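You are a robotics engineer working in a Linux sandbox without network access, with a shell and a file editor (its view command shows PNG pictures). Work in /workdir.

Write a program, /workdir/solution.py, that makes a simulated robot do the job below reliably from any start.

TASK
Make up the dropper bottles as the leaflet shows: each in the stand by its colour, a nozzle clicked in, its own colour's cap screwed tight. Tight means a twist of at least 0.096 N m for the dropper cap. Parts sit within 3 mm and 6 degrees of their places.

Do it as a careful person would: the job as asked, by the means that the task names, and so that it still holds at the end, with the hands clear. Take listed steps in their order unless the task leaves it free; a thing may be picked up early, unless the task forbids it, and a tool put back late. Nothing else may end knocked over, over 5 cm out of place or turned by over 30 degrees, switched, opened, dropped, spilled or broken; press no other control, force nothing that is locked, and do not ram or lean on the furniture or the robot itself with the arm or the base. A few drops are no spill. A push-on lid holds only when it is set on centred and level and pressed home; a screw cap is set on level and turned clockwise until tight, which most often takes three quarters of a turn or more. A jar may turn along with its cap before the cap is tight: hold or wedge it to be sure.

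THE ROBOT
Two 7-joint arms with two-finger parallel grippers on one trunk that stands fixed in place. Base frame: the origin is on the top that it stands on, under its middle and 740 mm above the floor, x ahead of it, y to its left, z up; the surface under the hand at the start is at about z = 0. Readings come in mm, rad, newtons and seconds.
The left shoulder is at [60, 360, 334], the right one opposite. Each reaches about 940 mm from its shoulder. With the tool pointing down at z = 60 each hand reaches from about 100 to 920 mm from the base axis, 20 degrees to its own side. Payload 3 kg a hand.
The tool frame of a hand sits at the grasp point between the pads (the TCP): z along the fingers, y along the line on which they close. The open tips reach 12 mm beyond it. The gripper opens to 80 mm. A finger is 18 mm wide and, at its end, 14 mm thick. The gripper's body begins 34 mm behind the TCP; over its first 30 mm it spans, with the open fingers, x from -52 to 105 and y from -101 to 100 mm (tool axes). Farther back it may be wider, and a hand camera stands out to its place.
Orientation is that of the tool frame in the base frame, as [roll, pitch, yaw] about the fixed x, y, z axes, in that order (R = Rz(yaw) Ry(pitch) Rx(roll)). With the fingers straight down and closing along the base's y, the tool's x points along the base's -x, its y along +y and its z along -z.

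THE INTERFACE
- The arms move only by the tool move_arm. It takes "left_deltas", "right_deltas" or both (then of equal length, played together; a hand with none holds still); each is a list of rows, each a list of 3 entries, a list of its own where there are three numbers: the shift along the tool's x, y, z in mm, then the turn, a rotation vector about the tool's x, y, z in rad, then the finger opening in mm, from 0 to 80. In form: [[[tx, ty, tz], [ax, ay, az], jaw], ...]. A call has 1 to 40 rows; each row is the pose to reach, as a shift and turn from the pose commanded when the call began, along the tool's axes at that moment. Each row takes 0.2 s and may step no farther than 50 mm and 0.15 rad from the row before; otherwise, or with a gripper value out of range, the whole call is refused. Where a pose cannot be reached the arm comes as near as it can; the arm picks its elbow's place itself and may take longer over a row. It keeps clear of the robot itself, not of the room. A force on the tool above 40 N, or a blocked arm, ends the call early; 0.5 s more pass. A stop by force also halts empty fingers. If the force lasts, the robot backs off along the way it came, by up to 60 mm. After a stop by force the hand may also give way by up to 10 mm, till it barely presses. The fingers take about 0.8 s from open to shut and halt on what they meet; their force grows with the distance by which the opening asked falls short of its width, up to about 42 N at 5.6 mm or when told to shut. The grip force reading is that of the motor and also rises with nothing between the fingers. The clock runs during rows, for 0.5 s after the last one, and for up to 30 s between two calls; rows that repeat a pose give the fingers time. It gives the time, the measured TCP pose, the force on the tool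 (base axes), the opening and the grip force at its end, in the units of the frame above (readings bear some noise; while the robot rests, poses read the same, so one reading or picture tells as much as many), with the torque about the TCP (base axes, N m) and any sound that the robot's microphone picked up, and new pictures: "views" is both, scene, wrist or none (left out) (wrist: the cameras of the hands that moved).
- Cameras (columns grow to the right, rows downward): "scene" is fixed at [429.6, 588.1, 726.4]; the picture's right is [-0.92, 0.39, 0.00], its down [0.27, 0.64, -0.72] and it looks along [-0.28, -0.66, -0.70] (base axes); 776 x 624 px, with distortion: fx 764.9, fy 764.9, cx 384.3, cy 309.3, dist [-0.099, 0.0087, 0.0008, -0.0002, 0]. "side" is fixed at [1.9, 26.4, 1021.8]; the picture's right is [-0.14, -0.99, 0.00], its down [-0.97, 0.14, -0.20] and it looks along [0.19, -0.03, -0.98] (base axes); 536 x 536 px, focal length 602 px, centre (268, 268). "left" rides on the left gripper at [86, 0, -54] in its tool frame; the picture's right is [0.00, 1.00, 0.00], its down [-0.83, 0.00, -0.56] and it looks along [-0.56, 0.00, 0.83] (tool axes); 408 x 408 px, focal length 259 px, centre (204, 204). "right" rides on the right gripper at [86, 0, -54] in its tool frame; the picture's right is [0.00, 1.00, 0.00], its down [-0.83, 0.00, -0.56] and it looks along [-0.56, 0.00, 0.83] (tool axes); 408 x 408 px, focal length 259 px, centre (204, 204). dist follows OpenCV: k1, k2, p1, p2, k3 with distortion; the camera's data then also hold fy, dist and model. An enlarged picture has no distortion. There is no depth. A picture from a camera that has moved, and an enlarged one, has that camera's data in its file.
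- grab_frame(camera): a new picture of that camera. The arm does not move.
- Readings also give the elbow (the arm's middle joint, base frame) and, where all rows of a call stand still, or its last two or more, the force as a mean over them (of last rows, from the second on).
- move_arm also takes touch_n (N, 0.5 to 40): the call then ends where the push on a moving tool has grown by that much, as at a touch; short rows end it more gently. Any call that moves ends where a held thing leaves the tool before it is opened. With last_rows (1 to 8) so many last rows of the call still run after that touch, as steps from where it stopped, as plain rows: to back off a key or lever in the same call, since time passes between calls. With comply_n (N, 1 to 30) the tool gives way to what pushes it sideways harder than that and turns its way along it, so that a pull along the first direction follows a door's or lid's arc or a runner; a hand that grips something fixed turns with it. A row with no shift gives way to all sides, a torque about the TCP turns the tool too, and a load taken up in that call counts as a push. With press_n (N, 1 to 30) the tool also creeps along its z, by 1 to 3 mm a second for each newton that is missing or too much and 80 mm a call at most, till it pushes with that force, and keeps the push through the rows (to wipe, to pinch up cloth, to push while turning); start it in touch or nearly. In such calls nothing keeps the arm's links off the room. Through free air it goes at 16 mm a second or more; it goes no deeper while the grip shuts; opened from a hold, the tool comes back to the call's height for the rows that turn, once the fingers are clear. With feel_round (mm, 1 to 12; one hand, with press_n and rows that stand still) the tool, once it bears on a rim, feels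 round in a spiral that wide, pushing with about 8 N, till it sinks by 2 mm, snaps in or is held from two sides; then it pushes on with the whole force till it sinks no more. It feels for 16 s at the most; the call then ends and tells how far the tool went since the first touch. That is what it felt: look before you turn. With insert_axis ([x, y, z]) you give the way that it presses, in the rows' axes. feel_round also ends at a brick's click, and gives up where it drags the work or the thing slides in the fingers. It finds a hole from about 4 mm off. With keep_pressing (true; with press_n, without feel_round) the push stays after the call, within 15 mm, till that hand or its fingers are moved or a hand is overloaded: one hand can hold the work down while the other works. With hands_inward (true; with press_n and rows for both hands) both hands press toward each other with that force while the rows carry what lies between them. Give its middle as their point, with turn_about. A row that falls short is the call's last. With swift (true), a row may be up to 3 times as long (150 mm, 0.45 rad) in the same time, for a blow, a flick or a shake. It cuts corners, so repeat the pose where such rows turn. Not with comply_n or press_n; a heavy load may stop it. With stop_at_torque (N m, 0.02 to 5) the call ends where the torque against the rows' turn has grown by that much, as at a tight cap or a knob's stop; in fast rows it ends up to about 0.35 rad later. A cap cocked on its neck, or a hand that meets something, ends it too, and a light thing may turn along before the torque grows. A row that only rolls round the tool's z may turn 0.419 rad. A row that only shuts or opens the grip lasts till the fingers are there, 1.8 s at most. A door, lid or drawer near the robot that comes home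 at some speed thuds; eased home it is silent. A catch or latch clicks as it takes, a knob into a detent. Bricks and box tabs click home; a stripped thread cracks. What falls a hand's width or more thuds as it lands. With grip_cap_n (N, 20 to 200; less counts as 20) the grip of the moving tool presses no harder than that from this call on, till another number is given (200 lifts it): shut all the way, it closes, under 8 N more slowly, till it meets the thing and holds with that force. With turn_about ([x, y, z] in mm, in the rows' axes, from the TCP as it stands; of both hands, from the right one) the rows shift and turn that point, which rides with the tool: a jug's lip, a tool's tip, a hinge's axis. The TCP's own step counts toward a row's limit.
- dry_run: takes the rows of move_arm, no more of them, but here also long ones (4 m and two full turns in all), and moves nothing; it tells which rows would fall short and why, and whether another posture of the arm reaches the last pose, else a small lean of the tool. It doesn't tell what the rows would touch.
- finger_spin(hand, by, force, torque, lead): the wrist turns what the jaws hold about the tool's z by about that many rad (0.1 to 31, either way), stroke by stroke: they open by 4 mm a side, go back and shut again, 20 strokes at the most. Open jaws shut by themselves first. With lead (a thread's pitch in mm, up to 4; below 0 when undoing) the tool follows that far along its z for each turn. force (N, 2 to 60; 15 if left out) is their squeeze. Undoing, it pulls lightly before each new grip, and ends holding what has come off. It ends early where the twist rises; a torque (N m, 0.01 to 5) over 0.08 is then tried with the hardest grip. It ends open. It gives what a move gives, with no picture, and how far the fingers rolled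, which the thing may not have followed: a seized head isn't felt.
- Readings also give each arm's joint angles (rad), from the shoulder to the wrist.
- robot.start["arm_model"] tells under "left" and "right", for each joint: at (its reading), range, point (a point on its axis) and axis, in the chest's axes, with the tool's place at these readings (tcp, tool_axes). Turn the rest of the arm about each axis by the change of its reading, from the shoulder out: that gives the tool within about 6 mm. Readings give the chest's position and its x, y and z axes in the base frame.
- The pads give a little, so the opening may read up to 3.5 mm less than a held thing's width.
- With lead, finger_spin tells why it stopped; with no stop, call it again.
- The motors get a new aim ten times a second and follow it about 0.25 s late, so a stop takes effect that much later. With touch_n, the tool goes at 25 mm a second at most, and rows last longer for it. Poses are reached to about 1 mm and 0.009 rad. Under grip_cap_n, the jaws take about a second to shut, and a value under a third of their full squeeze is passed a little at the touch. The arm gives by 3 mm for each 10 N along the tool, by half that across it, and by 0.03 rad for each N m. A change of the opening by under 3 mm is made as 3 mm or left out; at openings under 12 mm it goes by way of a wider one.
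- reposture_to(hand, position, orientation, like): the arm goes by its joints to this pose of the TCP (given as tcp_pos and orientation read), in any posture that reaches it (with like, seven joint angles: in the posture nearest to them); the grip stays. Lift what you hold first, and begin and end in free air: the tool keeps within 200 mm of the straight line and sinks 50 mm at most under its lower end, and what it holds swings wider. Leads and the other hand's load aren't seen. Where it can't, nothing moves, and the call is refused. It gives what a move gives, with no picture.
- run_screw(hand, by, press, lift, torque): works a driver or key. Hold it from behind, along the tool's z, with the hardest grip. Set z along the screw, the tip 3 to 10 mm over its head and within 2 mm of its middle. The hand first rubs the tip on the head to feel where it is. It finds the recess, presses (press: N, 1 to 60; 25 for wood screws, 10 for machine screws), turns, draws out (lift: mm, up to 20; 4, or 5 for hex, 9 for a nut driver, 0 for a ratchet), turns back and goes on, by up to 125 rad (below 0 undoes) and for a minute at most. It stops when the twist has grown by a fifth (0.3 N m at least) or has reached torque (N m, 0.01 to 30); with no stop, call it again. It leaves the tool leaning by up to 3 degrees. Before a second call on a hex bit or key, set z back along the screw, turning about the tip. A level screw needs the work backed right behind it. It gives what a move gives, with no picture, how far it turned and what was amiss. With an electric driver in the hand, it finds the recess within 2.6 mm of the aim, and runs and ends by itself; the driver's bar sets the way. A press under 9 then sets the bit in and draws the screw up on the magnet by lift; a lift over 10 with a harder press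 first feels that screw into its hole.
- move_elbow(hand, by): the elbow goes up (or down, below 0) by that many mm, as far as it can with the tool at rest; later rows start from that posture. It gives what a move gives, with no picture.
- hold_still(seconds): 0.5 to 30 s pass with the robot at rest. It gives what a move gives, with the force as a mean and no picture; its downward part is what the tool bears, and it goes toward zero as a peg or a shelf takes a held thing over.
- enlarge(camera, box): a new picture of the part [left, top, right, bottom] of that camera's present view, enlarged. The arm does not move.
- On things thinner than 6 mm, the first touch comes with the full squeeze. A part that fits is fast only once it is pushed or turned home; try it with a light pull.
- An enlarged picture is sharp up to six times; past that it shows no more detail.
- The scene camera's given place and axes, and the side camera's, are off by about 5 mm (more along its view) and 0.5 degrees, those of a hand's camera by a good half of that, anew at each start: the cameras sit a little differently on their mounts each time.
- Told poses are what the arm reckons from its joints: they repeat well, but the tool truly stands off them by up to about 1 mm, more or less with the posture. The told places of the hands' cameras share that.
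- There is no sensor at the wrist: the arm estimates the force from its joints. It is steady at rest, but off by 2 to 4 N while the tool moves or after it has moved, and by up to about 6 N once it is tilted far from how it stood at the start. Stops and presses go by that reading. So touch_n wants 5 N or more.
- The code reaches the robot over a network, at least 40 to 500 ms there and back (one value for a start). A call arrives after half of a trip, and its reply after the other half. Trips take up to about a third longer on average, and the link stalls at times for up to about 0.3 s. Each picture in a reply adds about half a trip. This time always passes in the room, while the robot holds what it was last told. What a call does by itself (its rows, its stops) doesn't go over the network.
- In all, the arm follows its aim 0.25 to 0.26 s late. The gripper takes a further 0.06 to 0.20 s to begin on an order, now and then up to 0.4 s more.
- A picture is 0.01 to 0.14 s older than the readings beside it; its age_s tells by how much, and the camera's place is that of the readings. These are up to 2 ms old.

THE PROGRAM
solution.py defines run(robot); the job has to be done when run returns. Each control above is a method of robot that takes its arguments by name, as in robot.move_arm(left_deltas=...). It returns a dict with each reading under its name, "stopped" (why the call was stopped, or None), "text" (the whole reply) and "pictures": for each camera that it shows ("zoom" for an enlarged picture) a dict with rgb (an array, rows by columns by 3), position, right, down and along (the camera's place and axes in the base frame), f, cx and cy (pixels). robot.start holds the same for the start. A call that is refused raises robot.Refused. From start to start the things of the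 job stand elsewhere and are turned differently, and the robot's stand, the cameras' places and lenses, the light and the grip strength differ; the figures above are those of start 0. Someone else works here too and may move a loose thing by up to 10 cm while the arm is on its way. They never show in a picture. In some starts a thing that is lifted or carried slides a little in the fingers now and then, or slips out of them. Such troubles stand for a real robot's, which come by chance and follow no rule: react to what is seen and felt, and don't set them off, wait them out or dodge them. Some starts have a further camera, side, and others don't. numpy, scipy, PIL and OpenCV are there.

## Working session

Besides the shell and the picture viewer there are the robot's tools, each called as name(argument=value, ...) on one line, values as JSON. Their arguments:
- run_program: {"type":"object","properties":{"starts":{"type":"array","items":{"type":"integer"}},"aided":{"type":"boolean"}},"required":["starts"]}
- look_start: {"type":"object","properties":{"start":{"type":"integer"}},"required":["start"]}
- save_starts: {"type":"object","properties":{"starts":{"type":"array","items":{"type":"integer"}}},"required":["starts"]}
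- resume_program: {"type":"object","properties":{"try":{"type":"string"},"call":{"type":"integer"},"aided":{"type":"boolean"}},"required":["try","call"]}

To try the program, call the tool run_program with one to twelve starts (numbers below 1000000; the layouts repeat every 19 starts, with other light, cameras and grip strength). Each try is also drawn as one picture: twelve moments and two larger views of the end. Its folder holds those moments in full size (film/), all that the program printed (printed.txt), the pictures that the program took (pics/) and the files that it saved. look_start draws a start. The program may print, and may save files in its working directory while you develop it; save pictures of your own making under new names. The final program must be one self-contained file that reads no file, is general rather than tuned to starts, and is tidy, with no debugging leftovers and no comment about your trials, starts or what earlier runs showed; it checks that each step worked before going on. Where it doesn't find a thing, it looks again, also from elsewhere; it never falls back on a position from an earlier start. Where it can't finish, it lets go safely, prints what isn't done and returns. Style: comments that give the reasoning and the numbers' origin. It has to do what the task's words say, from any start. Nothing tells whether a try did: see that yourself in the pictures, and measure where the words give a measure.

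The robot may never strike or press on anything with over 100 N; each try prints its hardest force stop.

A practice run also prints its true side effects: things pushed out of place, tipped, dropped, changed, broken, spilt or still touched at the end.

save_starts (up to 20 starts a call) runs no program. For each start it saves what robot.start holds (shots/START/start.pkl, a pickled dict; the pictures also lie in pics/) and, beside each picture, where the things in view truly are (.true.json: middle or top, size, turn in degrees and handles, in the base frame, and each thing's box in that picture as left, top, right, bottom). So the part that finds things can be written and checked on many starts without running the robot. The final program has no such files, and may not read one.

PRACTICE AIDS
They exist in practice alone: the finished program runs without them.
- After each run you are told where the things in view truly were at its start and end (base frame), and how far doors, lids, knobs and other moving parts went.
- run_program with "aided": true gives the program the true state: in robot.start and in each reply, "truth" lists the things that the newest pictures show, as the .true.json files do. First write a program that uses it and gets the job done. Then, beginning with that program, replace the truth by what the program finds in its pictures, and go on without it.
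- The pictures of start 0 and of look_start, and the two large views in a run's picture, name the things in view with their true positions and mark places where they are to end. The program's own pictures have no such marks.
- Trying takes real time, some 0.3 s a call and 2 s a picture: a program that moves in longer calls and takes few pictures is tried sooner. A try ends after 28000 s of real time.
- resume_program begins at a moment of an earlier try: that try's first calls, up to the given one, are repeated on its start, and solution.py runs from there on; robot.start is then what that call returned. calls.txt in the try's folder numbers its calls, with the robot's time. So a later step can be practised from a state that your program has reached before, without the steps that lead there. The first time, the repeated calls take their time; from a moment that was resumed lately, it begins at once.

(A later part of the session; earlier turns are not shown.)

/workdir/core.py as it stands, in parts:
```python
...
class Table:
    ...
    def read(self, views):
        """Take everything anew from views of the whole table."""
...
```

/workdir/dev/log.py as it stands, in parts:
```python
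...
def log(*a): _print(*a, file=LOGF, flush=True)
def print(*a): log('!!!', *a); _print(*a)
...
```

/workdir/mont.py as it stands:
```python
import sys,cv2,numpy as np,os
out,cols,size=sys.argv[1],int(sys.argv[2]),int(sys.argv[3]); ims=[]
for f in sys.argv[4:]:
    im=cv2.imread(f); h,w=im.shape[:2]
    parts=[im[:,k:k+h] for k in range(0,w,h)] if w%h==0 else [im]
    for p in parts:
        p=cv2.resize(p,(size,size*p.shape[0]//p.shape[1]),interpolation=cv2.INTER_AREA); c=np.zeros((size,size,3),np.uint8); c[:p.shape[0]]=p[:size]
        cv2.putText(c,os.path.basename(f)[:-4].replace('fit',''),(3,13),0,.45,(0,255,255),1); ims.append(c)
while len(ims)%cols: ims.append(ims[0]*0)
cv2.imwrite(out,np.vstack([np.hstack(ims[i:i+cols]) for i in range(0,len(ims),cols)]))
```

```bash
cd /workdir && cat src/p3_vision.py
```

```text
# ---------------------------------------------------------------- pictures and outline fitting

class View:
    """A picture with the pose of its camera (x right, y down, z along the view)."""

    def __init__(self, picture, camera, covers=(), table=(0, 0)):
        """covers: convex pieces in front of all else. table: the table's green and warm in this camera."""
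        self.rgb, self.focal, self.camera, self.table = picture['rgb'], picture['f'], camera, table
        self.centre = np.array([picture['cx'], picture['cy']]) - 0.5    # pixel k spans k to k + 1
        self.size = np.array(self.rgb.shape[1::-1])
        self.eye = camera[:3, 3]
        # Differences of logarithms keep a surface's colour the same in light and shade.
        red, green, blue = cv2.split(np.log(cv2.GaussianBlur(self.rgb.astype(np.float32), (0, 0), 0.8) + 8))
        self.light, self.green, self.warm = (red + green + blue) / 3, green - (red + blue) / 2, red - blue
        # White differs from the table by only 0.1 in green, so that channel is raised above shadow edges.
        self.channels = cv2.merge([self.light, 5 * self.green, self.warm])
        self.covers = [self.hull(cover)[1] for cover in covers]
        self.maps = {}

    def depth(self, points):
        return (points - self.eye) @ self.camera[:3, 2]

    def project(self, points):
        local = (points - self.eye) @ self.camera[:3, :3]
        return self.centre + self.focal * local[..., :2] / np.maximum(local[..., 2:], 1)

    def scale(self, point):
        """Pixels a mm at that point."""
        return self.focal / max(self.depth(point), 1)

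    def ray(self, pixels):
        flat = (np.asarray(pixels, float) - self.centre) / self.focal
        return np.concatenate([flat, np.ones_like(flat[..., :1])], -1) @ self.camera[:3, :3].T

    def on_level(self, pixels, height):
        ray = self.ray(pixels)
        return self.eye + ray * (height - self.eye[2]) / np.minimum(ray[..., 2:], -1e-3)

    def hull(self, points):
        pixels = self.project(points)
        order = cv2.convexHull(pixels.astype(np.float32), returnPoints=False).ravel()
        return order, pixels[order]

    def shows(self, pixels, margin=2):
        """Which pixels lie in the picture and are not behind a finger."""
        seen = ((pixels > margin) & (pixels < self.size - 1 - margin)).all(-1)
        for cover in self.covers:
            seen &= outside(cover, pixels) > margin
        return seen

    def hidden(self, points, blocks):
        """Which points have a block between them and the camera."""
        steps = np.geomspace(1.5, 150, 30)
        toward = self.eye - points
        rays = points[:, None] + steps[:, None] * (toward / np.linalg.norm(toward, axis=1)[:, None])[:, None]
        middle = rays.mean(0)
        width = np.linalg.norm(rays[:, 0] - middle[0], axis=1).max()
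        hidden = np.zeros(len(points), bool)
        for block in blocks:
            near = block.distance(middle) < width
            if near.any():
                hidden |= (block.distance(rays[:, near]) < -0.3).any(1)
        return hidden

    def likeness(self, colour):
        """From 0 to 1, how much each pixel looks like that colour; 'any' is all but the table's."""
        if colour not in self.maps:
            green, warm = self.green - self.table[0], self.warm - self.table[1]
            # Sun and shade change the table's green by 0.02 and its warm by 0.2; each ramp begins there or beyond.
            if colour == 'red':
                found = ramp(-green, 0.2, 0.4) * ramp(warm, 0.5, 0.9)
            elif colour == 'yellow':
                found = ramp(green, 0.05, 0.2) * ramp(warm, 0.7, 1.2)
            elif colour == 'blue':
                found = ramp(-warm, 0.5, 0.9)
            elif colour == 'wood':
                found = ramp(warm, 0.35, 0.6) * ramp(-np.abs(green + 0.05), -0.25, -0.15)
            elif colour == 'bright':    # white has the hue of the grey stand, but is brighter by 0.3
                found = self.likeness('white') * ramp(self.light - np.median(self.light), -0.4, 0.5)
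            elif colour == 'white':
                found = (ramp(-green, 0.015, 0.07) * ramp(-np.abs(warm), -0.65, -0.45) * ramp(green, -0.35, -0.25)
                         * ramp(self.light - np.median(self.light), -1.2, -0.8))
            else:
                found = np.maximum(ramp(-green, 0.015, 0.07), ramp(np.abs(warm), 0.35, 0.6))
            self.maps[colour] = found
        return self.maps[colour]


def ramp(values, low, high):
    return np.clip((values - low) / (high - low), 0, 1).astype(np.float32)


def sample(image, pixels):
    pixels = np.asarray(pixels, np.float32)
    if pixels.ndim == 2:
        return sample(image, pixels[None])[0]
    return cv2.remap(image, pixels[..., 0], pixels[..., 1], cv2.INTER_LINEAR, borderMode=cv2.BORDER_REPLICATE)


def sides(hull):
    edges = np.roll(hull, -1, 0) - hull
    lengths = np.linalg.norm(edges, axis=1) + 1e-9
    return edges, lengths, np.c_[edges[:, 1], -edges[:, 0]] / lengths[:, None]


def outside(hull, pixels):
    """How far pixels lie outside a convex polygon (below 0: inside)."""
    _, lengths, normals = sides(hull)
    real = lengths > 1e-3
    return (pixels @ normals[real].T - (hull * normals).sum(1)[real]).max(-1)


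def outline(view, shape, place, blocks=()):
    """Points of the shape's visible outline: in its own frame, as pixels, and the outward normals."""
    spacing = max(1.5, shape.radius * view.scale(carry(place, shape.middle)) / 25)
    pieces = shape.pieces + shape.marks
    hulls = [view.hull(carry(place, piece)) for piece in pieces]
    found = []
    for k, (order, hull) in enumerate(hulls):
        edges, lengths, normals = sides(hull)
        ends = np.cumsum(lengths)
        along = np.arange(spacing / 2, ends[-1], spacing)
        side = np.searchsorted(ends, along)
        share = (1 - (ends[side] - along) / lengths[side])[:, None]
        points = pieces[k][order[side]] * (1 - share) + pieces[k][np.roll(order, -1)[side]] * share
        pixels = hull[side] + edges[side] * share
        seen = view.shows(pixels)
        for m, (_, other) in enumerate(hulls):
            if m != k and k < len(shape.pieces):
                seen &= outside(other, pixels) > 0.5
        found.append(np.c_[points, pixels, normals[side]][seen])
    found = np.vstack(found)
    if len(found):
        found = found[~view.hidden(carry(place, found[:, :3]), blocks)]
    return found[:, :3], found[:, 3:5], found[:, 5:]


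def find_edges(image, pixels, normals, reach):
    """Offset along each normal to the strongest edge within reach, and that edge's slope.

    In a picture of one channel only edges from dark to bright count.
    """
    steps = np.arange(-reach - 1, reach + 1.01, 0.5)
    profile = sample(image, pixels[:, None] + normals[:, None] * steps[:, None])
    slope = profile[:, 2:] - profile[:, :-2]
    if slope.ndim == 3:
        slope = np.linalg.norm(slope, axis=2)
    steps = steps[1:-1]
    best = np.argmax((slope * (1 - 0.4 * (steps / reach) ** 2))[:, 1:-1], 1) + 1
    before, peak, after = (slope[np.arange(len(best)), best + k] for k in (-1, 0, 1))
    vertex = np.clip(0.5 * (before - after) / np.minimum(before - 2 * peak + after, -1e-9), -1, 1)
    return steps[best] + 0.5 * vertex, peak


FLAT = (30, 30, 0, 0, 0, 1)     # spreads for a thing that rests on a level: x, y and its turn about z
FREE = (30, 30, 30, 1, 1, 1)
EDGE = 0.05                     # the least slope a pixel of a true edge; grain stays below it


def fit(views, shape, place, spread=FLAT, reach=3., blocks=(), axes=np.eye(3)):
    """Move a shape until its outline lies on the edges in all views.

    spread tells how far it may be off in shift and turn along axes; reach is the first search range in mm.
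    What the blocks hide is left out. Gives the pose and the share of the outline that has an edge under it.
    """
    basis = np.kron(np.eye(2), axes) * np.array(spread, float)
    moved = np.zeros(6)
    for share in (1, 0.6, 0.35, 0.2, 0.12):
        matches = []
        for view in views:
            points, pixels, normals = outline(view, shape, place, blocks)
            if len(points):
                scale = view.scale(carry(place, shape.middle))
                span = max(reach * share * scale, 2)
                offsets, slopes = find_edges(view.channels, pixels, normals, span)
                matches.append((view, points, pixels + offsets[:, None] * normals, normals,
                                np.minimum(slopes / (2 * EDGE), 1), scale, span))
        for _ in range(3):
            pivot = carry(place, shape.middle)
            normal, pull = np.eye(6), -moved
            for view, points, edges, normals, trust, scale, span in matches:
                points = carry(place, points)
                pixels = view.project(points)
                misses = ((edges - pixels) * normals).sum(1)
                slant = ((pixels - view.centre) * normals).sum(1) / view.focal
                pushes = np.c_[normals, -slant] @ view.camera[:3, :3].T * (view.focal / view.depth(points))[:, None]
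                rows = np.c_[pushes, np.cross(points - pivot, pushes)] @ basis
                # Cauchy weights drop stray edges. Neighbours err alike, so a point counts as good to 0.4 mm only.
                weights = trust / (1 + (misses / (0.3 * span)) ** 2) / (1 + (0.4 * scale) ** 2)
                normal = normal + rows.T @ (rows * weights[:, None])
                pull = pull + rows.T @ (weights * misses)
            step = np.linalg.solve(normal, pull)
            moved = moved + step
            step = basis @ step
            place = shift(*pivot + step[:3]) @ turn(step[3:]) @ shift(*-pivot) @ place
    return place, support(views, shape, place, blocks)


def support(views, shape, place, blocks=()):
    """The share of the outline that has an edge within a third of a mm (a pixel at least)."""
    hits = [np.zeros(0)]
    for view in views:
        _, pixels, normals = outline(view, shape, place, blocks)
        if len(pixels):
            near = max(view.scale(carry(place, shape.middle)) / 3, 1)
            offsets, slopes = find_edges(view.channels, pixels, normals, 2.5 * near)
            hits.append((np.abs(offsets) < near) & (slopes > EDGE))
    hits = np.concatenate(hits)
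    return hits.sum() / max(len(hits), 30)


def sweep(view, likeness, shape, places, radius):
    """Slide each pose's silhouette over a likeness map, up to radius mm; the best matches come first.

    The score is the correlation of the map with the silhouette against a band round it.
    """
    middle = carry(places[0], shape.middle)
    grain = shape.radius / 22                     # mm a cell: fine enough to show a flange or a corner
    zoom = 1 / (grain * view.scale(middle))
    half, span = 36, int(radius / grain) + 1
    spot = view.project(middle)
    if zoom < 0.7:
        likeness = cv2.GaussianBlur(likeness, (0, 0), 0.4 / zoom)
    grid = np.stack(np.meshgrid(*[np.arange(-half - span, half + span + 1)] * 2), -1)
    patch = sample(likeness, spot + grid / zoom) * view.shows(spot + grid / zoom, 0).astype(np.float32)
    matches = []
    for place in places:
        centre = carry(place, shape.middle)
        inner = np.zeros((2 * half + 1,) * 2, np.uint8)
        for piece in shape.pieces + shape.marks:
            cells = (view.hull(carry(place, piece))[1] - view.project(centre)) * zoom + half
            cv2.fillConvexPoly(inner, np.round(cells * 16).astype(np.int32), 1, shift=4)
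        both = cv2.dilate(inner, cv2.getStructuringElement(cv2.MORPH_ELLIPSE, (9, 9))).astype(np.float32)
        share, window = inner.sum() / both.sum(), both / both.sum()
        mean, square, cross = (cv2.matchTemplate(image, kernel.astype(np.float32), cv2.TM_CCORR) for image, kernel in
                               ((patch, window), (patch ** 2, window), (patch, (inner - share) * window)))
        scores = cross / np.sqrt(share * (1 - share) * (np.maximum(square - mean ** 2, 0) + 0.01))
        _, best, _, cell = cv2.minMaxLoc(scores)
        there = view.on_level(spot + (np.array(cell) - span) / zoom, centre[2])
        matches.append((best, shift(*there - centre) @ place))
    return sorted(matches, key=first, reverse=True)


# ---------------------------------------------------------------- the hand's camera

# Where the camera is meant to sit in the tool frame; its true seat is up to 6 mm off.
MOUNT = aimed((86.3, 0, -54.1), (-0.5622, 0, 0.8270), Y)


def finger_lines(opening):
    """Edges of both fingers as points in the tool frame, each with the direction from dark to bright."""
    lines = []
    for side in (-1, 1):
        for start, end, toward in (((8.87, 9.36, -4.5), (8.87, 9.36, 7.5), Y),    # black pad to white finger
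                                   ((7.5, 7.96, -5.79), (-3, 7.96, -5.79), Y),    # the same behind the pad
                                   ((7.4, 3, 10.87), (7.4, 7, 10.97), Z),         # the pad's tip
                                   ((8.52, 2, -5.11), (8.52, 7.5, -5.11), Z)):    # the pad's heel
            mirror = np.array([1, side, 1])
            lines.append(((np.linspace(start, end, 12) + (0, opening / 2, 0)) * mirror, toward * mirror))
    return lines


def calibrate(shots):
    """The camera's true seat, from enlarged pictures of the fingers: (picture, opening) pairs."""
    greys = [cv2.GaussianBlur(np.sqrt(picture['rgb'].astype(np.float32).mean(2)), (0, 0), 0.8) for picture, _ in shots]
    views = [View(picture, MOUNT) for picture, _ in shots]

    def lines_in(view, opening, margin):
        for k, (points, toward) in enumerate(finger_lines(opening)):
            pixels = view.project(points)
            if view.shows(pixels, margin).all():
                normal = unit((pixels[-1] - pixels[0])[::-1] * (1, -1))
                yield k, points, pixels, normal * np.sign(normal @ (view.project(points[0] + toward) - pixels[0]))

    # Coarse: of all seats on a grid of 0.8 mm, the one that has most contrast across the lines.
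    seats = corners(*[np.arange(-8, 8.1, 0.8)] * 3)
    contrast = np.zeros(len(seats))
    for view, grey, (_, opening) in zip(views, greys, shots):
        soft = cv2.GaussianBlur(grey, (0, 0), 4)
        for _, points, _, normal in lines_in(view, opening, -20):
            pixels = view.project(points[::3] - seats[:, None])
            contrast += np.minimum(sample(soft, pixels + 5 * normal) - sample(soft, pixels - 5 * normal), 4).sum(1)

    def seat(errors):
        return shift(*MOUNT[:3, 3] + errors[:3]) @ turn(errors[3:6]) @ shift(*-MOUNT[:3, 3]) @ MOUNT

    def openings(errors):
        for view, (_, opening) in zip(views, shots):
            view.camera = seat(errors)
            view.eye = view.camera[:3, 3]
        return [opening + errors[6 + (opening > 40)] for _, opening in shots]

    # Fine: shift, turn and the error of the two openings, each held by how far it is likely to be off.
    errors = np.r_[seats[contrast.argmax()], np.zeros(5)]
    likely = np.array([3, 3, 3, 0.004, 0.004, 0.004, 0.15, 0.15])
    for reach in (14, 7, 4):
        edges = []
        for n, (view, grey, opening) in enumerate(zip(views, greys, openings(errors))):
            for k, _, pixels, normal in lines_in(view, opening, 4):
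                offsets, _ = find_edges(grey, pixels, np.tile(normal, (len(pixels), 1)), reach)
                edges.append((n, k, pixels @ normal + offsets, normal))

        def misses(errors):
            lines = [finger_lines(opening) for opening in openings(errors)]
            return np.concatenate([(views[n].project(lines[n][k][0]) @ normal - found) * 1000 / views[n].focal
                                   for n, k, found, normal in edges] + [errors / likely])    # in tenths of a mm

        result = least_squares(misses, errors, loss='soft_l1', x_scale=likely, max_nfev=20)
        errors = result.x
    if np.median(np.abs(result.fun)) > 1:
        raise Trouble('the fingers do not show clearly enough to calibrate the camera')
    return seat(errors)
```

```bash
cd /workdir && grep -n '!!!' runs/038_start23/log.txt | head -5; ls runs/038_start23 | head -3; awk '/^SCREW/{n++} n>=1' runs/038_start23/log.txt | grep -n -v '^      ' | head -70 | cut -c1-200
```

```text
477:!!! the red cap does not stand free between the fingers; looking again
727:!!! no loose cap is to be seen; looking again
754:!!! no loose cap is to be seen; looking again
780:!!! no loose cap is to be seen; looking again
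806:!!! no loose cap is to be seen; looking again
calls.txt
film
film.png
1:SCREW t=1048 real=1672 right red
3:   look_at_cap cap #66 match=0.38 fits=9 d=[ 0.25  1.8  -4.51] w=[ 0. -0.  0.] at=[247.99  91.43  98.89]
4:PEEL t=1051 real=1676 right
9:   look_at_cap cap #67 match=0.35 fits=9 d=[-5.02  0.38  3.43] w=[-0.02 -0.03 -0.  ] at=[242.42  89.69 107.03]
10:PEEL t=1061 real=1688 right
15:   look_at_cap cap #68 match=0.45 fits=9 d=[ 0.61  2.06 -3.92] w=[ 0.    0.01 -0.  ] at=[248.66  91.61  99.89]
16:PEEL t=1072 real=1696 right
21:   look_at_cap cap #69 match=0.44 fits=9 d=[ 5.26  1.43 -2.42] w=[0.02 0.05 0.  ] at=[252.91  90.98 100.88]
22:PEEL t=1082 real=1702 right
27:   look_at_cap cap #70 match=0.41 fits=9 d=[ 4.9   0.86 -2.96] w=[0.02 0.05 0.  ] at=[252.66  89.91 100.35]
28:PEEL t=1093 real=1708 right
33:   look_at_cap cap #71 match=0.40 fits=9 d=[ 4.7   1.73 -2.33] w=[0.02 0.05 0.  ] at=[252.26  90.98 100.87]
34:PEEL t=1103 real=1714 right
39:   look_at_cap cap #72 match=0.42 fits=9 d=[4.72 0.3  0.06] w=[0.02 0.06 0.  ] at=[252.37  89.75 103.46]
40:!!! the red cap does not stand free between the fingers; looking again
41:CLEAR t=1114 real=1721 ()
44:SURVEY t=1122 real=1724 ()
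55:   table ('red', 'yellow', 'blue') [305.34  59.39] ['blue cap [ 301. -230.   12.] ', 'yellow cap [342. 322.  13.] '] missing [('cap', 'red')]
56:RESUME t=1173 real=1769 ('red',)
59:   look_at_seat cap #73 match=0.39 fits=5 d=[0.73 1.98 9.09] w=[0. 0. 0.] at=[248.54  90.83  99.59]
71:   table ('red', 'yellow', 'blue') [305.49  59.29] ['blue cap [ 301. -230.   12.] ', 'yellow cap [342. 322.  13.] '] missing [('cap', 'red')]
72:   table searched ['blue cap [ 301. -230.   12.] [0.75 0.66 0.  ] ', 'yellow cap [342. 322.  13.] [ 0.73 -0.69  0.  ] '] missing [('cap', 'red')]
73:TAKE t=1250 real=1839 blue cap at [ 301.15 -229.82   12.07] axis [0.75 0.66 0.  ] leans=False left give open=38 cost=2.1
77:   measure_resting cap #74 match=0.73 fits=1 d=[-0.02 -0.46  0.14] w=[ 0. -0. -0.] at=[ 301.13 -230.28   12.21]
79:   measure_resting cap #75 match=0.94 fits=1 d=[-0.11 -0.02  0.11] w=[ 0. -0.  0.] at=[ 300.3  -230.99   13.34]
81:   measure_resting cap #76 match=0.57 fits=1 d=[ 1.06  0.99 -0.67] w=[-0.  0.  0.] at=[ 301.35 -230.     12.67]
86:   close left blue cap w=25.1 
88:HAND_OVER t=1296 real=1861 left blue
93:   measure_held cap #77 match=0.79 fits=1 d=[ 0.42  1.54 -0.45] w=[-0.    0.01 -0.01] at=[ 392.25 -279.1   110.43]
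95:   measure_held cap #78 match=0.78 fits=1 d=[ 1.05  0.15 -0.5 ] w=[-0.   -0.01 -0.01] at=[ 392.39 -278.01  110.05]
97:   measure_held cap #79 match=0.76 fits=1 d=[ 0.54  0.05 -0.32] w=[-0.   -0.01 -0.  ] at=[ 392.45 -277.4   109.9 ]
103:   close right blue cap w=25.4 
109:PUT_IN t=1351 real=1902 right blue
113:   look_at_seat nozzle #80 match=0.73 fits=1 d=[0.43 0.61 0.  ] w=[ 0.  0. -0.] at=[369.34  47.42  81.8 ]
114:CHECK_HOLD t=1359 real=1910 right
115:   measure_held cap #81 match=0.92 fits=1 d=[ 0.64 -0.06 -0.82] w=[ 0.01 -0.03  0.  ] at=[369.42  47.8  151.12]
120:LOWER t=1372 real=1922 right
123:   -> 0.1470648976459188
125:SCREW t=1380 real=1930 right blue
127:   look_at_cap cap #82 match=0.88 fits=3 d=[0.37 0.15 0.26] w=[-0.01  0.01 -0.  ] at=[369.63  46.99  97.97]
132:   close right cap w=25.4 
139:   twist span=5.0 free=14.7 turned=5.00 w=25.1 -> False
141:   look_at_cap cap #83 match=0.89 fits=3 d=[-1.37  0.08  1.86] w=[ 0.01 -0.01  0.  ] at=[368.8   48.11  95.56]
149:   close right cap w=25.4 
155:   twist span=4.7 free=9.6 turned=4.69 w=25.4 -> False
157:   look_at_cap cap #84 match=0.93 fits=3 d=[0.37 0.17 2.19] w=[-0.01  0.    0.  ] at=[369.63  48.1   93.19]
164:   close right cap w=24.8 
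170:   twist span=4.7 free=4.6 turned=4.68 w=24.8 -> False
172:   look_at_cap cap #85 match=0.96 fits=3 d=[-0.45  0.19  0.2 ] w=[ 0.   -0.01 -0.  ] at=[370.1   48.68  90.8 ]
178:   close right cap w=25.7 
182:   twist span=4.7 free=-0.4 turned=0.74 w=24.8 -> True
184:   look_at_cap cap #86 match=0.85 fits=3 d=[-2.9  -2.11  0.8 ] w=[-0. -0.  0.] at=[369.86  47.27  90.5 ]
186:   look_at_seat cap #87 match=0.89 fits=2 d=[0.3  0.48 0.7 ] w=[ 0.  0. -0.] at=[370.16  47.75  91.2 ]
187:TAKE t=1530 real=2118 yellow cap at [342.06 322.09  12.78] axis [ 0.73 -0.69  0.  ] leans=False right give open=38 cost=2.5
191:   measure_resting cap #88 match=0.92 fits=1 d=[0.04 0.65 0.11] w=[-0.   -0.    0.01] at=[342.11 322.73  12.88]
193:   measure_resting cap #89 match=0.82 fits=1 d=[-0.13  0.02  0.1 ] w=[-0. -0.  0.] at=[341.98 322.76  12.98]
195:   measure_resting cap #90 match=0.79 fits=1 d=[-0.01  0.03  0.11] w=[-0. -0. -0.] at=[341.97 322.79  13.09]
199:   close right yellow cap w=24.8 
201:HAND_OVER t=1568 real=2141 right yellow
208:   measure_held cap #91 match=0.84 fits=1 d=[ 2.23  0.9  -0.96] w=[ 0.    0.02 -0.  ] at=[389.23  -1.85 159.13]
210:   measure_held cap #92 match=0.77 fits=1 d=[-0.86  0.11  0.44] w=[ 0.    0.01 -0.  ] at=[389.13  -0.93 159.43]
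212:   measure_held cap #93 match=0.79 fits=1 d=[ 0.04  0.15 -0.02] w=[0. 0. 0.] at=[389.08  -1.07 159.41]
223:   close left yellow cap w=25.1 
228:PUT_IN t=1636 real=2200 left yellow
232:   look_at_seat nozzle #94 match=0.67 fits=1 d=[0.57 0.21 0.  ] w=[ 0.  0. -0.] at=[309.01  68.    81.8 ]
233:CHECK_HOLD t=1647 real=2211 left
234:   measure_held cap #95 match=0.94 fits=1 d=[-0.47 -0.22  0.53] w=[ 0.    0.03 -0.  ] at=[309.11  67.93 150.57]
236:LOWER t=1653 real=2216 left
239:   -> -1.003472287890304
241:SCREW t=1660 real=2224 left yellow
```

```bash
cd /workdir && sed -n 405,445p runs/038_start23/log.txt | cut -c1-220; python mont.py /tmp/m.jpg 3 420 runs/038_start23/fit06[3-8]*.jpg runs/038_start23/fit07[23]*.jpg runs/038_start23/fit082*.jpg
```

```text
   measure_held cap #62 match=0.78 fits=1 d=[ 3.01  0.12 -1.64] w=[-0.   -0.02 -0.01] at=[ 391.97 -279.    110.43]
      986.8 r move_arm 2 {'touch_n': 10.0} p=[392.6, -304.7, 135.4] F=[-1.2, 1.7, -1.3] Mz=0.22 w=38.0  
   measure_held cap #63 match=0.77 fits=1 d=[ 0.65 -0.06 -0.45] w=[ 0.   -0.01 -0.01] at=[ 391.91 -278.22  110.28]
      990.3 r move_arm 1 {'touch_n': 10.0} p=[392.5, -299.2, 131.0] F=[-1.2, 2.9, -1.7] Mz=0.1 w=38.0  
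      993.1 r move_arm 1 {'touch_n': 10.0} p=[391.8, -292.8, 124.5] F=[-0.2, 1.0, -1.9] Mz=0.23 w=38.0  
      995.8 r move_arm 1  p=[391.7, -292.9, 124.6] F=[-0.1, 1.0, -1.7] Mz=0.24 w=38.0  
      998.8 r move_arm 1  p=[392.0, -292.1, 123.7] F=[0.2, 0.3, -1.7] Mz=0.27 w=38.0  
      1002.2 r move_arm 1 {'grip_cap_n': 20.0} p=[392.1, -292.4, 123.9] F=[0.6, 0.3, -1.3] Mz=0.32 w=25.4  
   close right red cap w=25.4 
      1005.2 l move_arm 1 {'grip_cap_n': 200} p=[390.3, -270.2, 106.2] F=[-1.2, 1.1, -1.1] Mz=0.35 w=35.0  
      1008.4 r move_arm 4  p=[392.5, -335.3, 166.1] F=[-0.6, 1.4, -2.4] Mz=0.17 w=25.4  
      1010.4 l move_arm 5  p=[390.0, -227.5, 147.9] F=[-1.3, -0.4, -1.5] Mz=0.23 w=35.0  
      1012.3 l reposture_to   p=[390.6, -226.9, 250.6] F=[-1.4, 1.0, -1.8] Mz=0.16 w=35.0  
      1016.1 l reposture_to   p=[340.0, 400.0, 499.9] F=[-0.6, -0.1, -1.4] Mz=0.19 w=35.0  
PUT_IN t=1016 real=1635 right red
      1017.8 r reposture_to   p=[393.1, -334.9, 250.8] F=[0.4, 0.8, 0.2] Mz=0.24 w=25.4  
      1021.2 r reposture_to   p=[246.8, 89.4, 249.8] F=[0.3, -0.4, -1.0] Mz=0.11 w=25.4 DQ=0.07 
      1022.7 r reposture_to   p=[247.9, 89.0, 170.7] F=[0.0, -0.3, -1.0] Mz=0.14 w=25.4 DQ=0.09 
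   look_at_seat nozzle #64 match=0.69 fits=1 d=[0.79 0.68 0.  ] w=[0. 0. 0.] at=[248.16  89.62  81.8 ]
CHECK_HOLD t=1024 real=1645 right
   measure_held cap #65 match=0.98 fits=1 d=[ 0.29 -0.01 -0.59] w=[ 0.   -0.02  0.  ] at=[247.9   89.15 151.29]
      1028.4 r move_arm 3 {'touch_n': 10.0} p=[247.3, 89.0, 126.3] F=[1.6, 0.0, 0.1] Mz=0.13 w=25.4  
      1031.0 r move_arm 1  p=[247.3, 89.1, 126.6] F=[1.4, -0.1, -0.1] Mz=0.13 w=25.4  
      1033.7 r move_arm 1  p=[248.6, 88.6, 126.6] F=[1.5, -0.4, 0.8] Mz=0.1 w=25.4  
      1036.4 r move_arm 1  p=[248.5, 88.6, 126.5] F=[1.5, -0.3, 0.8] Mz=0.1 w=25.4  
      1039.0 r move_arm 1  p=[247.2, 89.1, 127.7] F=[1.2, -0.8, 0.9] Mz=0.0 w=25.4  
LOWER t=1039 real=1659 right
      1041.0 r move_arm 4 {'touch_n': 8} p=[247.7, 89.5, 123.4] F=[-0.2, 0.0, -0.6] Mz=0.07 w=25.7  ["stopped in row 4 (right hand): the force on the tool changed by as much as was asked; the commanded pose now lies on t
   -> 5.702849857347928
LOWER t=1042 real=1663 right
      1043.9 r move_arm 3 {'touch_n': 8} p=[247.5, 89.2, 123.3] F=[0.3, -0.7, 0.5] Mz=0.03 w=25.4  ["stopped in row 3 (right hand): the force on the tool changed by as much as was asked; the commanded pose now lies on th
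   -> 5.50284985734794
      1046.7 r move_arm 1 {'grip_cap_n': 200} p=[247.6, 89.3, 123.4] F=[0.0, -1.0, -0.6] Mz=0.07 w=35.6  
SCREW t=1048 real=1672 right red
      1049.4 r move_arm 1 {'grip_cap_n': 200} p=[247.6, 89.3, 123.4] F=[-0.2, -0.9, -0.6] Mz=0.07 w=35.6  
   look_at_cap cap #66 match=0.38 fits=9 d=[ 0.25  1.8  -4.51] w=[ 0. -0.  0.] at=[247.99  91.43  98.89]
PEEL t=1051 real=1676 right
      1056.1 r move_arm 18  p=[247.2, 89.1, 123.7] F=[-0.5, 0.0, -0.3] Mz=0.06 w=35.6  
      1057.3 r move_arm 1  p=[247.1, 89.2, 123.7] F=[-2.1, -1.3, -0.8] Mz=0.0 w=35.6  
      1058.5 r move_arm 1  p=[247.5, 89.0, 123.6] F=[-1.0, -1.2, -1.0] Mz=0.08 w=35.6  
      1059.7 r move_arm 1 {'grip_cap_n': 200} p=[247.3, 89.0, 123.6] F=[-1.0, -1.1, -1.0] Mz=0.07 w=35.6  
```

View /tmp/m.jpg

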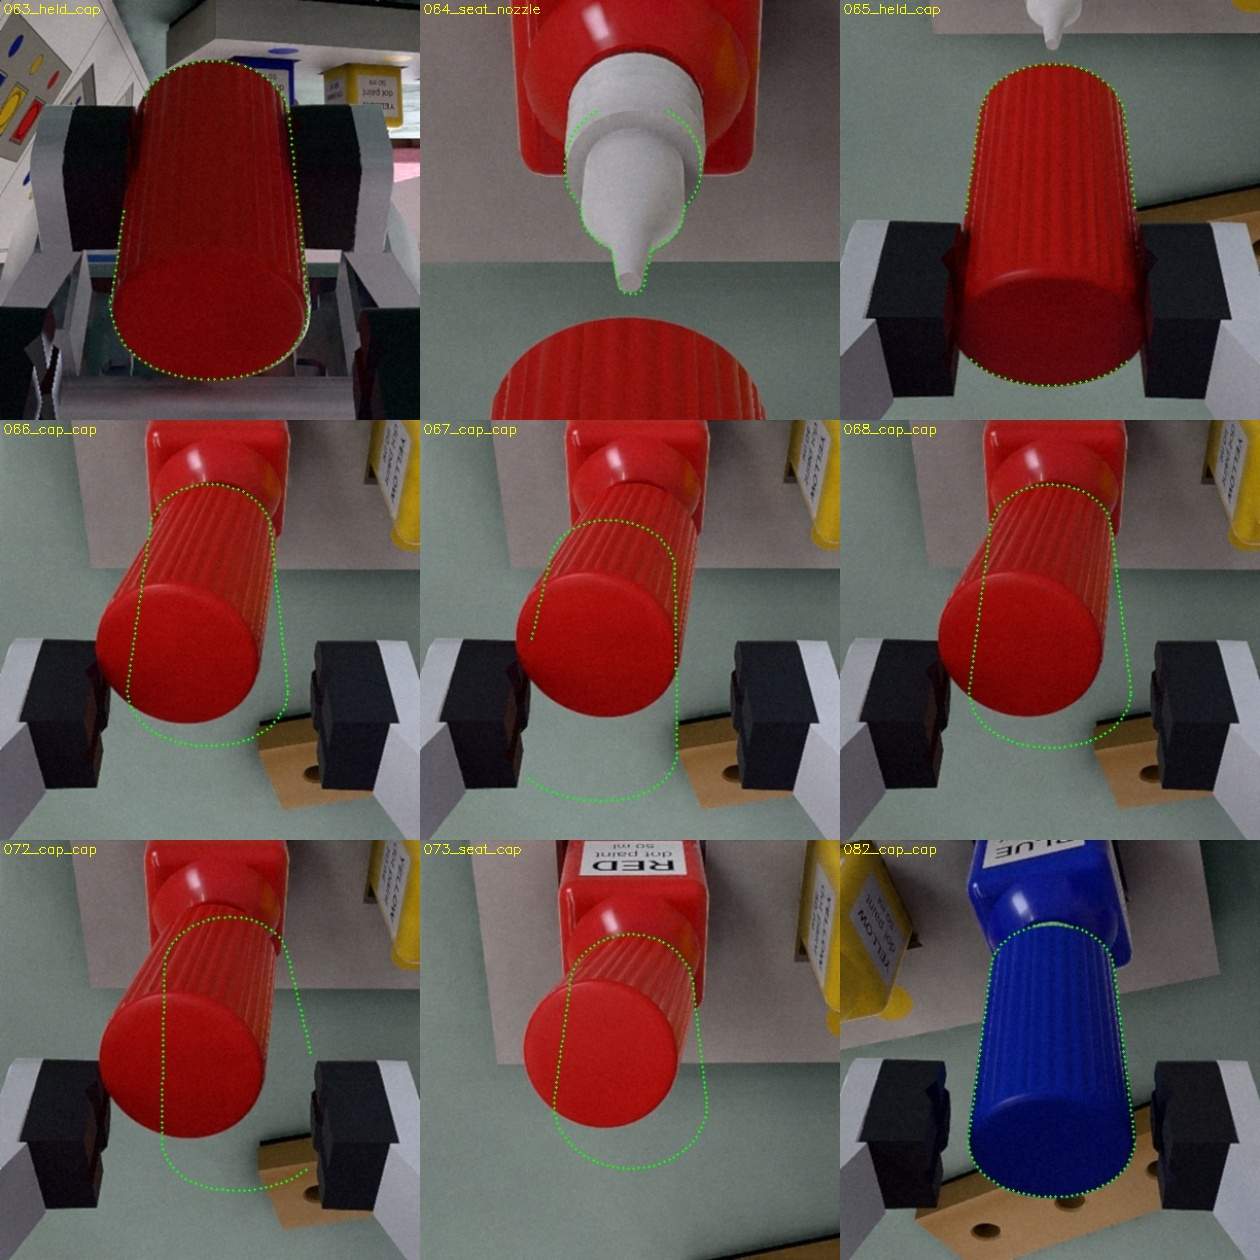

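```bash
cd /workdir && cat > /tmp/st.py <<'E'
import glob,re
for f in sorted(glob.glob('runs/03[3-8]_*/log.txt')):
    L=open(f).read().split('\n'); kind=None; out=[]
    for i,l in enumerate(L):
        if l.startswith('PUT_IN'): out.append(['?',[]])
        if out and 'measure_held' in l and out[-1][0]=='?': out[-1][0]=l.split()[1]
        if l.startswith(('TAKE','PUT_DOWN')) and out and out[-1][0]!='x': out.append(['x',[]])
        if out and l.startswith('   -> ') and out[-1][0] in('cap','bottle'):
            try: out[-1][1].append(round(float(l.split()[1]),1))
            except: out[-1][1].append(l[6:40])
        if out and 'feel_round' in l: out[-1][1].append('FEEL:'+l[l.find('w='):][:260])
    print(f[5:-8],[o for o in out if o[0]=='cap' or any(isinstance(x,str) for x in o[1])])
E
python /tmp/st.py
```

```text
033_start2 []
034_start1 []
035_start1 []
036_start1 []
037_start12 [['cap', [-0.7]], ['cap', [-1.2]], ['cap', [-1.3]]]
037_start13 [['bottle', [17.3, 16.2, "FEEL:w=32.8  ['stops so far: 1, the hardest at 40 N', 'stopped in row 5 (right hand): the force on the tool passed its limit at 40 N (the readings are from after the stop); the commanded pose is now the measured one']", 15.7, "FEEL:w=32.8  ['stops so far: 2, the hardest at 40 N', 'stopped in row 10 (right hand): the force on the tool passed its limit at 40 N (the readings are from after the stop); the commanded pose is now the measured one']", -1.5]], ['cap', [5.5]], ['cap', [0.0]], ['cap', [-0.8]]]
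037_start14 [['bottle', [20.1, 20.0, "FEEL:w=17.1  ['the left tool went since the first touch: [-0.1, 0.0, -18.3]', 'stopped in row 10 (left hand): it sank and bears again, or is held from two sides; the commanded pose is now the measured one']", 1.0]], ['nozzle', ["FEEL:w=10.8  ['the right tool went since the first touch: [0.8, -1.6, 0.0]']"]]]
037_start15 [['bottle', [19.7, 15.5, "FEEL:w=33.0  ['the right tool went since the first touch: [0.7, -1.6, -18.5]', 'stopped in row 10 (right hand): it sank and bears again, or is held from two sides; the commanded pose is now the measured one']", -3.1]]]
037_start16 []
037_start17 [['cap', [-0.1]], ['cap', [0.2]], ['cap', [-0.4]]]
038_start19 []
038_start22 []
038_start23 [['cap', [5.7, 5.5]], ['cap', [0.1]], ['cap', [-1.0]]]
038_start24 [['cap', [-0.5]], ['cap', [-0.6]], ['cap', [-1.2]]]
038_start26 []
038_start27 [['cap', [-0.7]], ['cap', [4.8, -0.7]], ['cap', [5.0, -0.6]]]
038_start29 [['cap', [-0.5]], ['cap', [0.1]], ['cap', [5.7, 0.8]]]
038_start30 []
038_start33 []
038_start34 []
038_start35 []
038_start37 []
```

```bash
cd /workdir && for s in 24 29 27; do echo == $s; grep -n -B7 '!!!' runs/038_start$s/log.txt | cut -c1-210 | grep -v refuses | head -64; done
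```

```text
== 24
95-      235.8 r move_arm 1 {'touch_n': 10.0} p=[249.2, 343.2, 48.5] F=[0.3, 0.3, -0.8] Mz=-0.04 w=45.9  
96-      238.2 r move_arm 1  p=[249.1, 343.3, 48.7] F=[0.2, 0.3, -0.6] Mz=-0.05 w=45.9  
97-      240.4 r move_arm 1  p=[249.0, 343.5, 49.9] F=[0.3, 0.2, -0.7] Mz=-0.08 w=45.9  
98-      243.2 r move_arm 1 {'grip_cap_n': 20.0} p=[249.0, 343.4, 49.7] F=[0.4, 0.3, -0.9] Mz=0.01 w=33.0  
99-   close right yellow bottle w=33.0 
100-      247.5 r move_arm 1 {'grip_cap_n': 200} p=[249.4, 344.1, 88.9] F=[-0.5, 0.8, -1.3] Mz=-0.02 w=42.8  
101-   X right move_arm the yellow bottle slipped out of the right hand
102:!!! the yellow bottle slipped out of the right hand; looking again
--
125-      309.7 r reposture_to   p=[357.3, 272.1, 210.7] F=[-0.3, -0.6, -1.2] Mz=0.07 w=79.9  
127-      314.4 r move_arm 9  p=[250.6, 344.6, 139.9] F=[0.6, 0.0, -0.9] Mz=-0.05 w=79.9  
128-      315.8 r move_arm 1 {'grip_cap_n': 200} p=[250.6, 344.5, 139.8] F=[0.5, 0.0, -0.9] Mz=-0.05 w=45.9  
129-      318.0 r move_arm 1 {'touch_n': 10.0} p=[250.6, 343.2, 140.4] F=[0.4, -0.1, -0.5] Mz=-0.1 w=45.9  
130-   measure_resting bottle #15 match=0.84 fits=1 d=[-1.79 -0.52 -0.06] w=[ 0.    0.   -0.01] at=[250.51 343.34  -0.13]
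131-      321.7 r move_arm 3 {'touch_n': 10.0} p=[249.9, 343.4, 119.3] F=[0.2, 0.4, 0.4] Mz=0.04 w=45.9  ["right hand out of reach, approached as far as the arm can: row 2 (row 2: the arm would meet the robot's
132:!!! the right arm fell short by 24 mm and 0.02 rad; planning anew
--
145-      339.8 r reposture_to   p=[305.7, 310.4, 176.4] F=[-0.5, -0.2, -0.6] Mz=-0.03 w=45.9  
147-      343.2 r move_arm 6  p=[249.5, 342.5, 139.3] F=[0.0, -0.2, -0.4] Mz=-0.11 w=45.9  
148-      344.2 r move_arm 1 {'grip_cap_n': 200} p=[249.1, 342.7, 139.2] F=[-0.3, -0.1, -0.3] Mz=-0.13 w=45.9  
149-      346.4 r move_arm 1 {'touch_n': 10.0} p=[249.5, 342.6, 140.3] F=[-1.0, 0.2, -0.7] Mz=0.06 w=45.9  
150-   measure_resting bottle #16 match=0.84 fits=1 d=[ 0.03  1.41 -0.13] w=[-0.01  0.    0.01] at=[250.41 344.52  -0.26]
151-      349.9 r move_arm 3 {'touch_n': 10.0} p=[248.9, 343.7, 118.9] F=[-1.3, 0.5, -0.6] Mz=-0.04 w=45.9  ["right hand out of reach, approached as far as the arm can: row 2 (row 2: the arm would meet the robo
152:!!! the right arm fell short by 24 mm and 0.01 rad; planning anew
153-CLEAR t=350 real=1021 ()
154-      351.1 r move_arm 2  p=[249.5, 341.3, 139.2] F=[-1.4, 0.6, -1.7] Mz=-0.09 w=45.9  
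155-      355.8 r reposture_to   p=[340.0, -399.9, 500.2] F=[0.6, 0.0, -1.2] Mz=-0.02 w=45.9  
156-TAKE t=356 real=1027 yellow bottle at [250.21 344.49  38.69] axis [-0.01 -0.    1.  ] leans=False right fit open=29 cost=4.3
157:!!! there is no free way for the right arm; planning anew
--
560-      1140.2 l reposture_to   p=[309.4, -188.8, 172.2] F=[1.5, 0.7, 0.8] Mz=0.06 w=35.0  
562-      1143.1 l move_arm 9  p=[209.5, -242.8, 107.5] F=[1.2, -1.4, -0.6] Mz=0.06 w=35.0  
563-      1144.6 l move_arm 1 {'grip_cap_n': 200} p=[209.5, -242.8, 107.4] F=[1.7, -0.9, -0.4] Mz=0.01 w=37.7  
564-      1146.9 l move_arm 1 {'touch_n': 10.0} p=[209.4, -241.9, 107.7] F=[1.4, -1.2, -0.4] Mz=-0.01 w=37.7  
565-   measure_resting cap #74 match=0.89 fits=1 d=[ 0.59 -0.13 -0.13] w=[0. 0. 0.] at=[ 219.47 -245.79   12.84]
566:!!! the yellow cap cannot be taken as planned; planning anew
--
711-   look_at_cap cap #92 match=0.73 fits=9 d=[-5.27 -3.13  0.28] w=[0.02 0.   0.  ] at=[321.78  98.53  89.49]
712-PEEL t=1432 real=2129 right
713-      1437.0 r move_arm 18  p=[326.7, 101.6, 108.8] F=[-0.2, 1.5, -1.0] Mz=0.07 w=35.7  
714-      1438.8 r move_arm 4  p=[326.7, 101.4, 109.2] F=[0.0, 0.1, -0.9] Mz=-0.05 w=35.7  
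715-      1440.3 r move_arm 4  p=[327.0, 101.1, 109.1] F=[0.1, 1.6, -0.3] Mz=0.01 w=35.7  
716-      1441.3 r move_arm 1 {'grip_cap_n': 200} p=[327.1, 101.2, 109.4] F=[0.2, 1.8, -0.4] Mz=0.03 w=35.7  
717-   look_at_cap cap #93 match=0.75 fits=9 d=[-5.6  -3.12  0.1 ] w=[ 0. -0.  0.] at=[321.76  98.    89.5 ]
718:!!! the yellow cap does not stand free between the fingers; looking again
--
869-   twist span=4.5 free=-1.2 turned=0.55 w=24.8 -> True
870-      1776.3 r move_arm 1 {'grip_cap_n': 200} p=[346.5, 162.4, 109.9] F=[0.0, 0.9, -2.0] Mz=0.01 w=35.7  
871-   look_at_cap cap #110 match=0.87 fits=3 d=[-1.94 -2.62 -0.22] w=[ 0.  0. -0.] at=[344.71 159.61  89.68]
872-      1780.6 r move_arm 9  p=[344.4, 158.5, 170.7] F=[0.1, 1.3, -1.8] Mz=0.06 w=35.7  
873-   look_at_seat cap #111 match=0.90 fits=2 d=[ 0.09  0.18 -0.04] w=[ 0.  0. -0.] at=[344.8  159.79  90.46]
874-CLEAR t=1782 real=2467 ()
875-      1787.3 r reposture_to   p=[340.3, -400.2, 500.7] F=[-0.7, 1.9, -1.0] Mz=0.0 w=35.7  
876:!!! All three bottles are made up.
== 29
413-      600.5 l move_arm 1  p=[366.8, 22.6, 97.2] F=[-0.9, -2.2, 7.0] Mz=0.32 w=10.9  ['stops so far: 1, the hardest at 40 N']
414-   -> True
415-      602.2 l move_arm 1 {'grip_cap_n': 200} p=[366.6, 22.6, 97.1] F=[-1.3, -0.3, 0.5] Mz=0.32 w=21.1  ['stops so far: 1, the hardest at 40 N']
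416-      603.5 l hold_still  {'seconds': 0.5} p=[366.7, 22.6, 97.2] F=[-1.3, -0.1, 0.6] Mz=0.31 w=21.1  ['stops so far: 1, the hardest at 40 N']
417-      604.9 l move_arm 3  p=[365.3, 25.2, 129.2] F=[0.3, -0.1, -0.6] Mz=0.04 w=21.1  ['stops so far: 1, the hardest at 40 N']
418-      606.3 l hold_still  {'seconds': 0.5} p=[365.3, 25.0, 129.0] F=[0.5, -0.3, -0.8] Mz=0.04 w=21.1  ['stops so far: 1, the hardest at 40 N']
419-   look_at_seat nozzle #43 match=0.60 fits=2 d=[ 1.16 -0.21  3.  ] w=[0. 0. 0.] at=[366.83  23.26  84.8 ]
420:!!! the yellow nozzle is not home; looking again
--
1046-      1539.0 r hold_still  {'seconds': 0.5} p=[370.3, 26.7, 110.5] F=[0.6, 0.1, -0.4] Mz=0.13 w=35.6  ['stops so far: 1, the hardest at 40 N']
1047-   look_at_cap cap #96 match=0.74 fits=3 d=[-3.78 -2.6  -1.06] w=[ 0.01 -0.    0.  ] at=[366.63  23.85  89.44]
1048-      1542.2 r move_arm 9  p=[366.5, 21.2, 169.1] F=[-0.5, -1.1, -0.4] Mz=-0.06 w=35.6  ['stops so far: 1, the hardest at 40 N']
1049-      1543.6 r hold_still  {'seconds': 0.5} p=[366.5, 21.2, 169.0] F=[-0.2, -0.8, -0.5] Mz=-0.06 w=35.6  ['stops so far: 1, the hardest at 40 N']
1050-   look_at_seat cap #97 match=0.79 fits=2 d=[ 0.6   0.41 -0.44] w=[ 0.  0. -0.] at=[367.23  24.25  90.06]
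1051-CLEAR t=1544 real=2329 ()
1052-      1549.3 r reposture_to   p=[339.9, -400.3, 500.4] F=[0.3, -0.9, 0.4] Mz=-0.08 w=35.6  ['stops so far: 1, the hardest at 40 N']
1053:!!! All three bottles are made up.
== 27
34-      72.5 l move_arm 1  p=[357.1, -53.6, 12.7] F=[0.5, -0.4, 1.1] Mz=0.2 w=42.8  
35-      75.2 l move_arm 1  p=[356.9, -53.6, 12.7] F=[0.6, -0.4, 1.1] Mz=0.2 w=42.8  
36-      77.5 l move_arm 1  p=[355.9, -52.9, 12.7] F=[0.8, -0.4, 1.0] Mz=0.22 w=42.8  
37-      80.0 l move_arm 1  p=[355.9, -52.9, 12.7] F=[0.8, -0.5, 0.9] Mz=0.22 w=42.8  
38-      81.6 l move_arm 1 {'grip_cap_n': 20.0} p=[355.8, -52.7, 12.8] F=[0.5, -0.6, 1.1] Mz=0.23 w=24.1  
39-      84.4 l move_arm 1 {'grip_cap_n': 200} p=[355.7, -53.1, 12.7] F=[0.6, -0.5, 1.3] Mz=0.2 w=42.5  
40-   close left nozzle w=42.5 
41:!!! the left hand did not get hold of the nozzle; looking again
--
311-      702.3 r move_arm 1  p=[319.4, 81.6, 102.8] F=[-2.7, -2.6, 29.4] Mz=0.07 w=11.2  
312-      704.6 r move_arm 1  p=[318.6, 80.1, 102.8] F=[-1.1, 0.7, 11.3] Mz=0.1 w=11.2  
313-   -> False
314-      706.0 r move_arm 3  p=[317.9, 77.6, 128.8] F=[-0.7, -0.2, -1.5] Mz=-0.07 w=11.2  
315-   look_at_seat neck #47 match=0.43 fits=1 d=[ 1.83 -1.08  0.  ] w=[0. 0. 0.] at=[319.32  80.94   3.9 ]
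316-CHECK_HOLD t=707 real=1439 right
317-   measure_held nozzle #48 match=1.00 fits=8 d=[ 0.23  0.01 -0.6 ] w=[-0.01  0.11  0.  ] at=[317.69  77.92 112.67]
318:!!! the nozzle has slid in the right hand; planning anew
--
762-   twist span=4.8 free=-1.4 turned=0.78 w=24.8 -> True
763-      1640.6 r move_arm 1 {'grip_cap_n': 200} p=[294.7, 25.8, 109.6] F=[-1.5, 0.4, 1.0] Mz=0.15 w=35.6  
764-   look_at_cap cap #105 match=0.93 fits=3 d=[-2.2  -1.7   0.12] w=[-0.   -0.01  0.  ] at=[292.58  24.12  89.82]
765-      1645.1 r move_arm 9  p=[293.3, 23.9, 170.4] F=[0.2, -0.3, -0.2] Mz=0.01 w=35.6  
766-   look_at_seat cap #106 match=0.78 fits=2 d=[ 0.76  0.43 -0.  ] w=[0. 0. 0.] at=[293.34  24.55  90.5 ]
767-CLEAR t=1646 real=2382 ()
768-      1652.1 r reposture_to   p=[340.1, -400.0, 500.1] F=[-0.3, -0.3, -0.3] Mz=0.11 w=35.6  
769:!!! All three bottles are made up.
```

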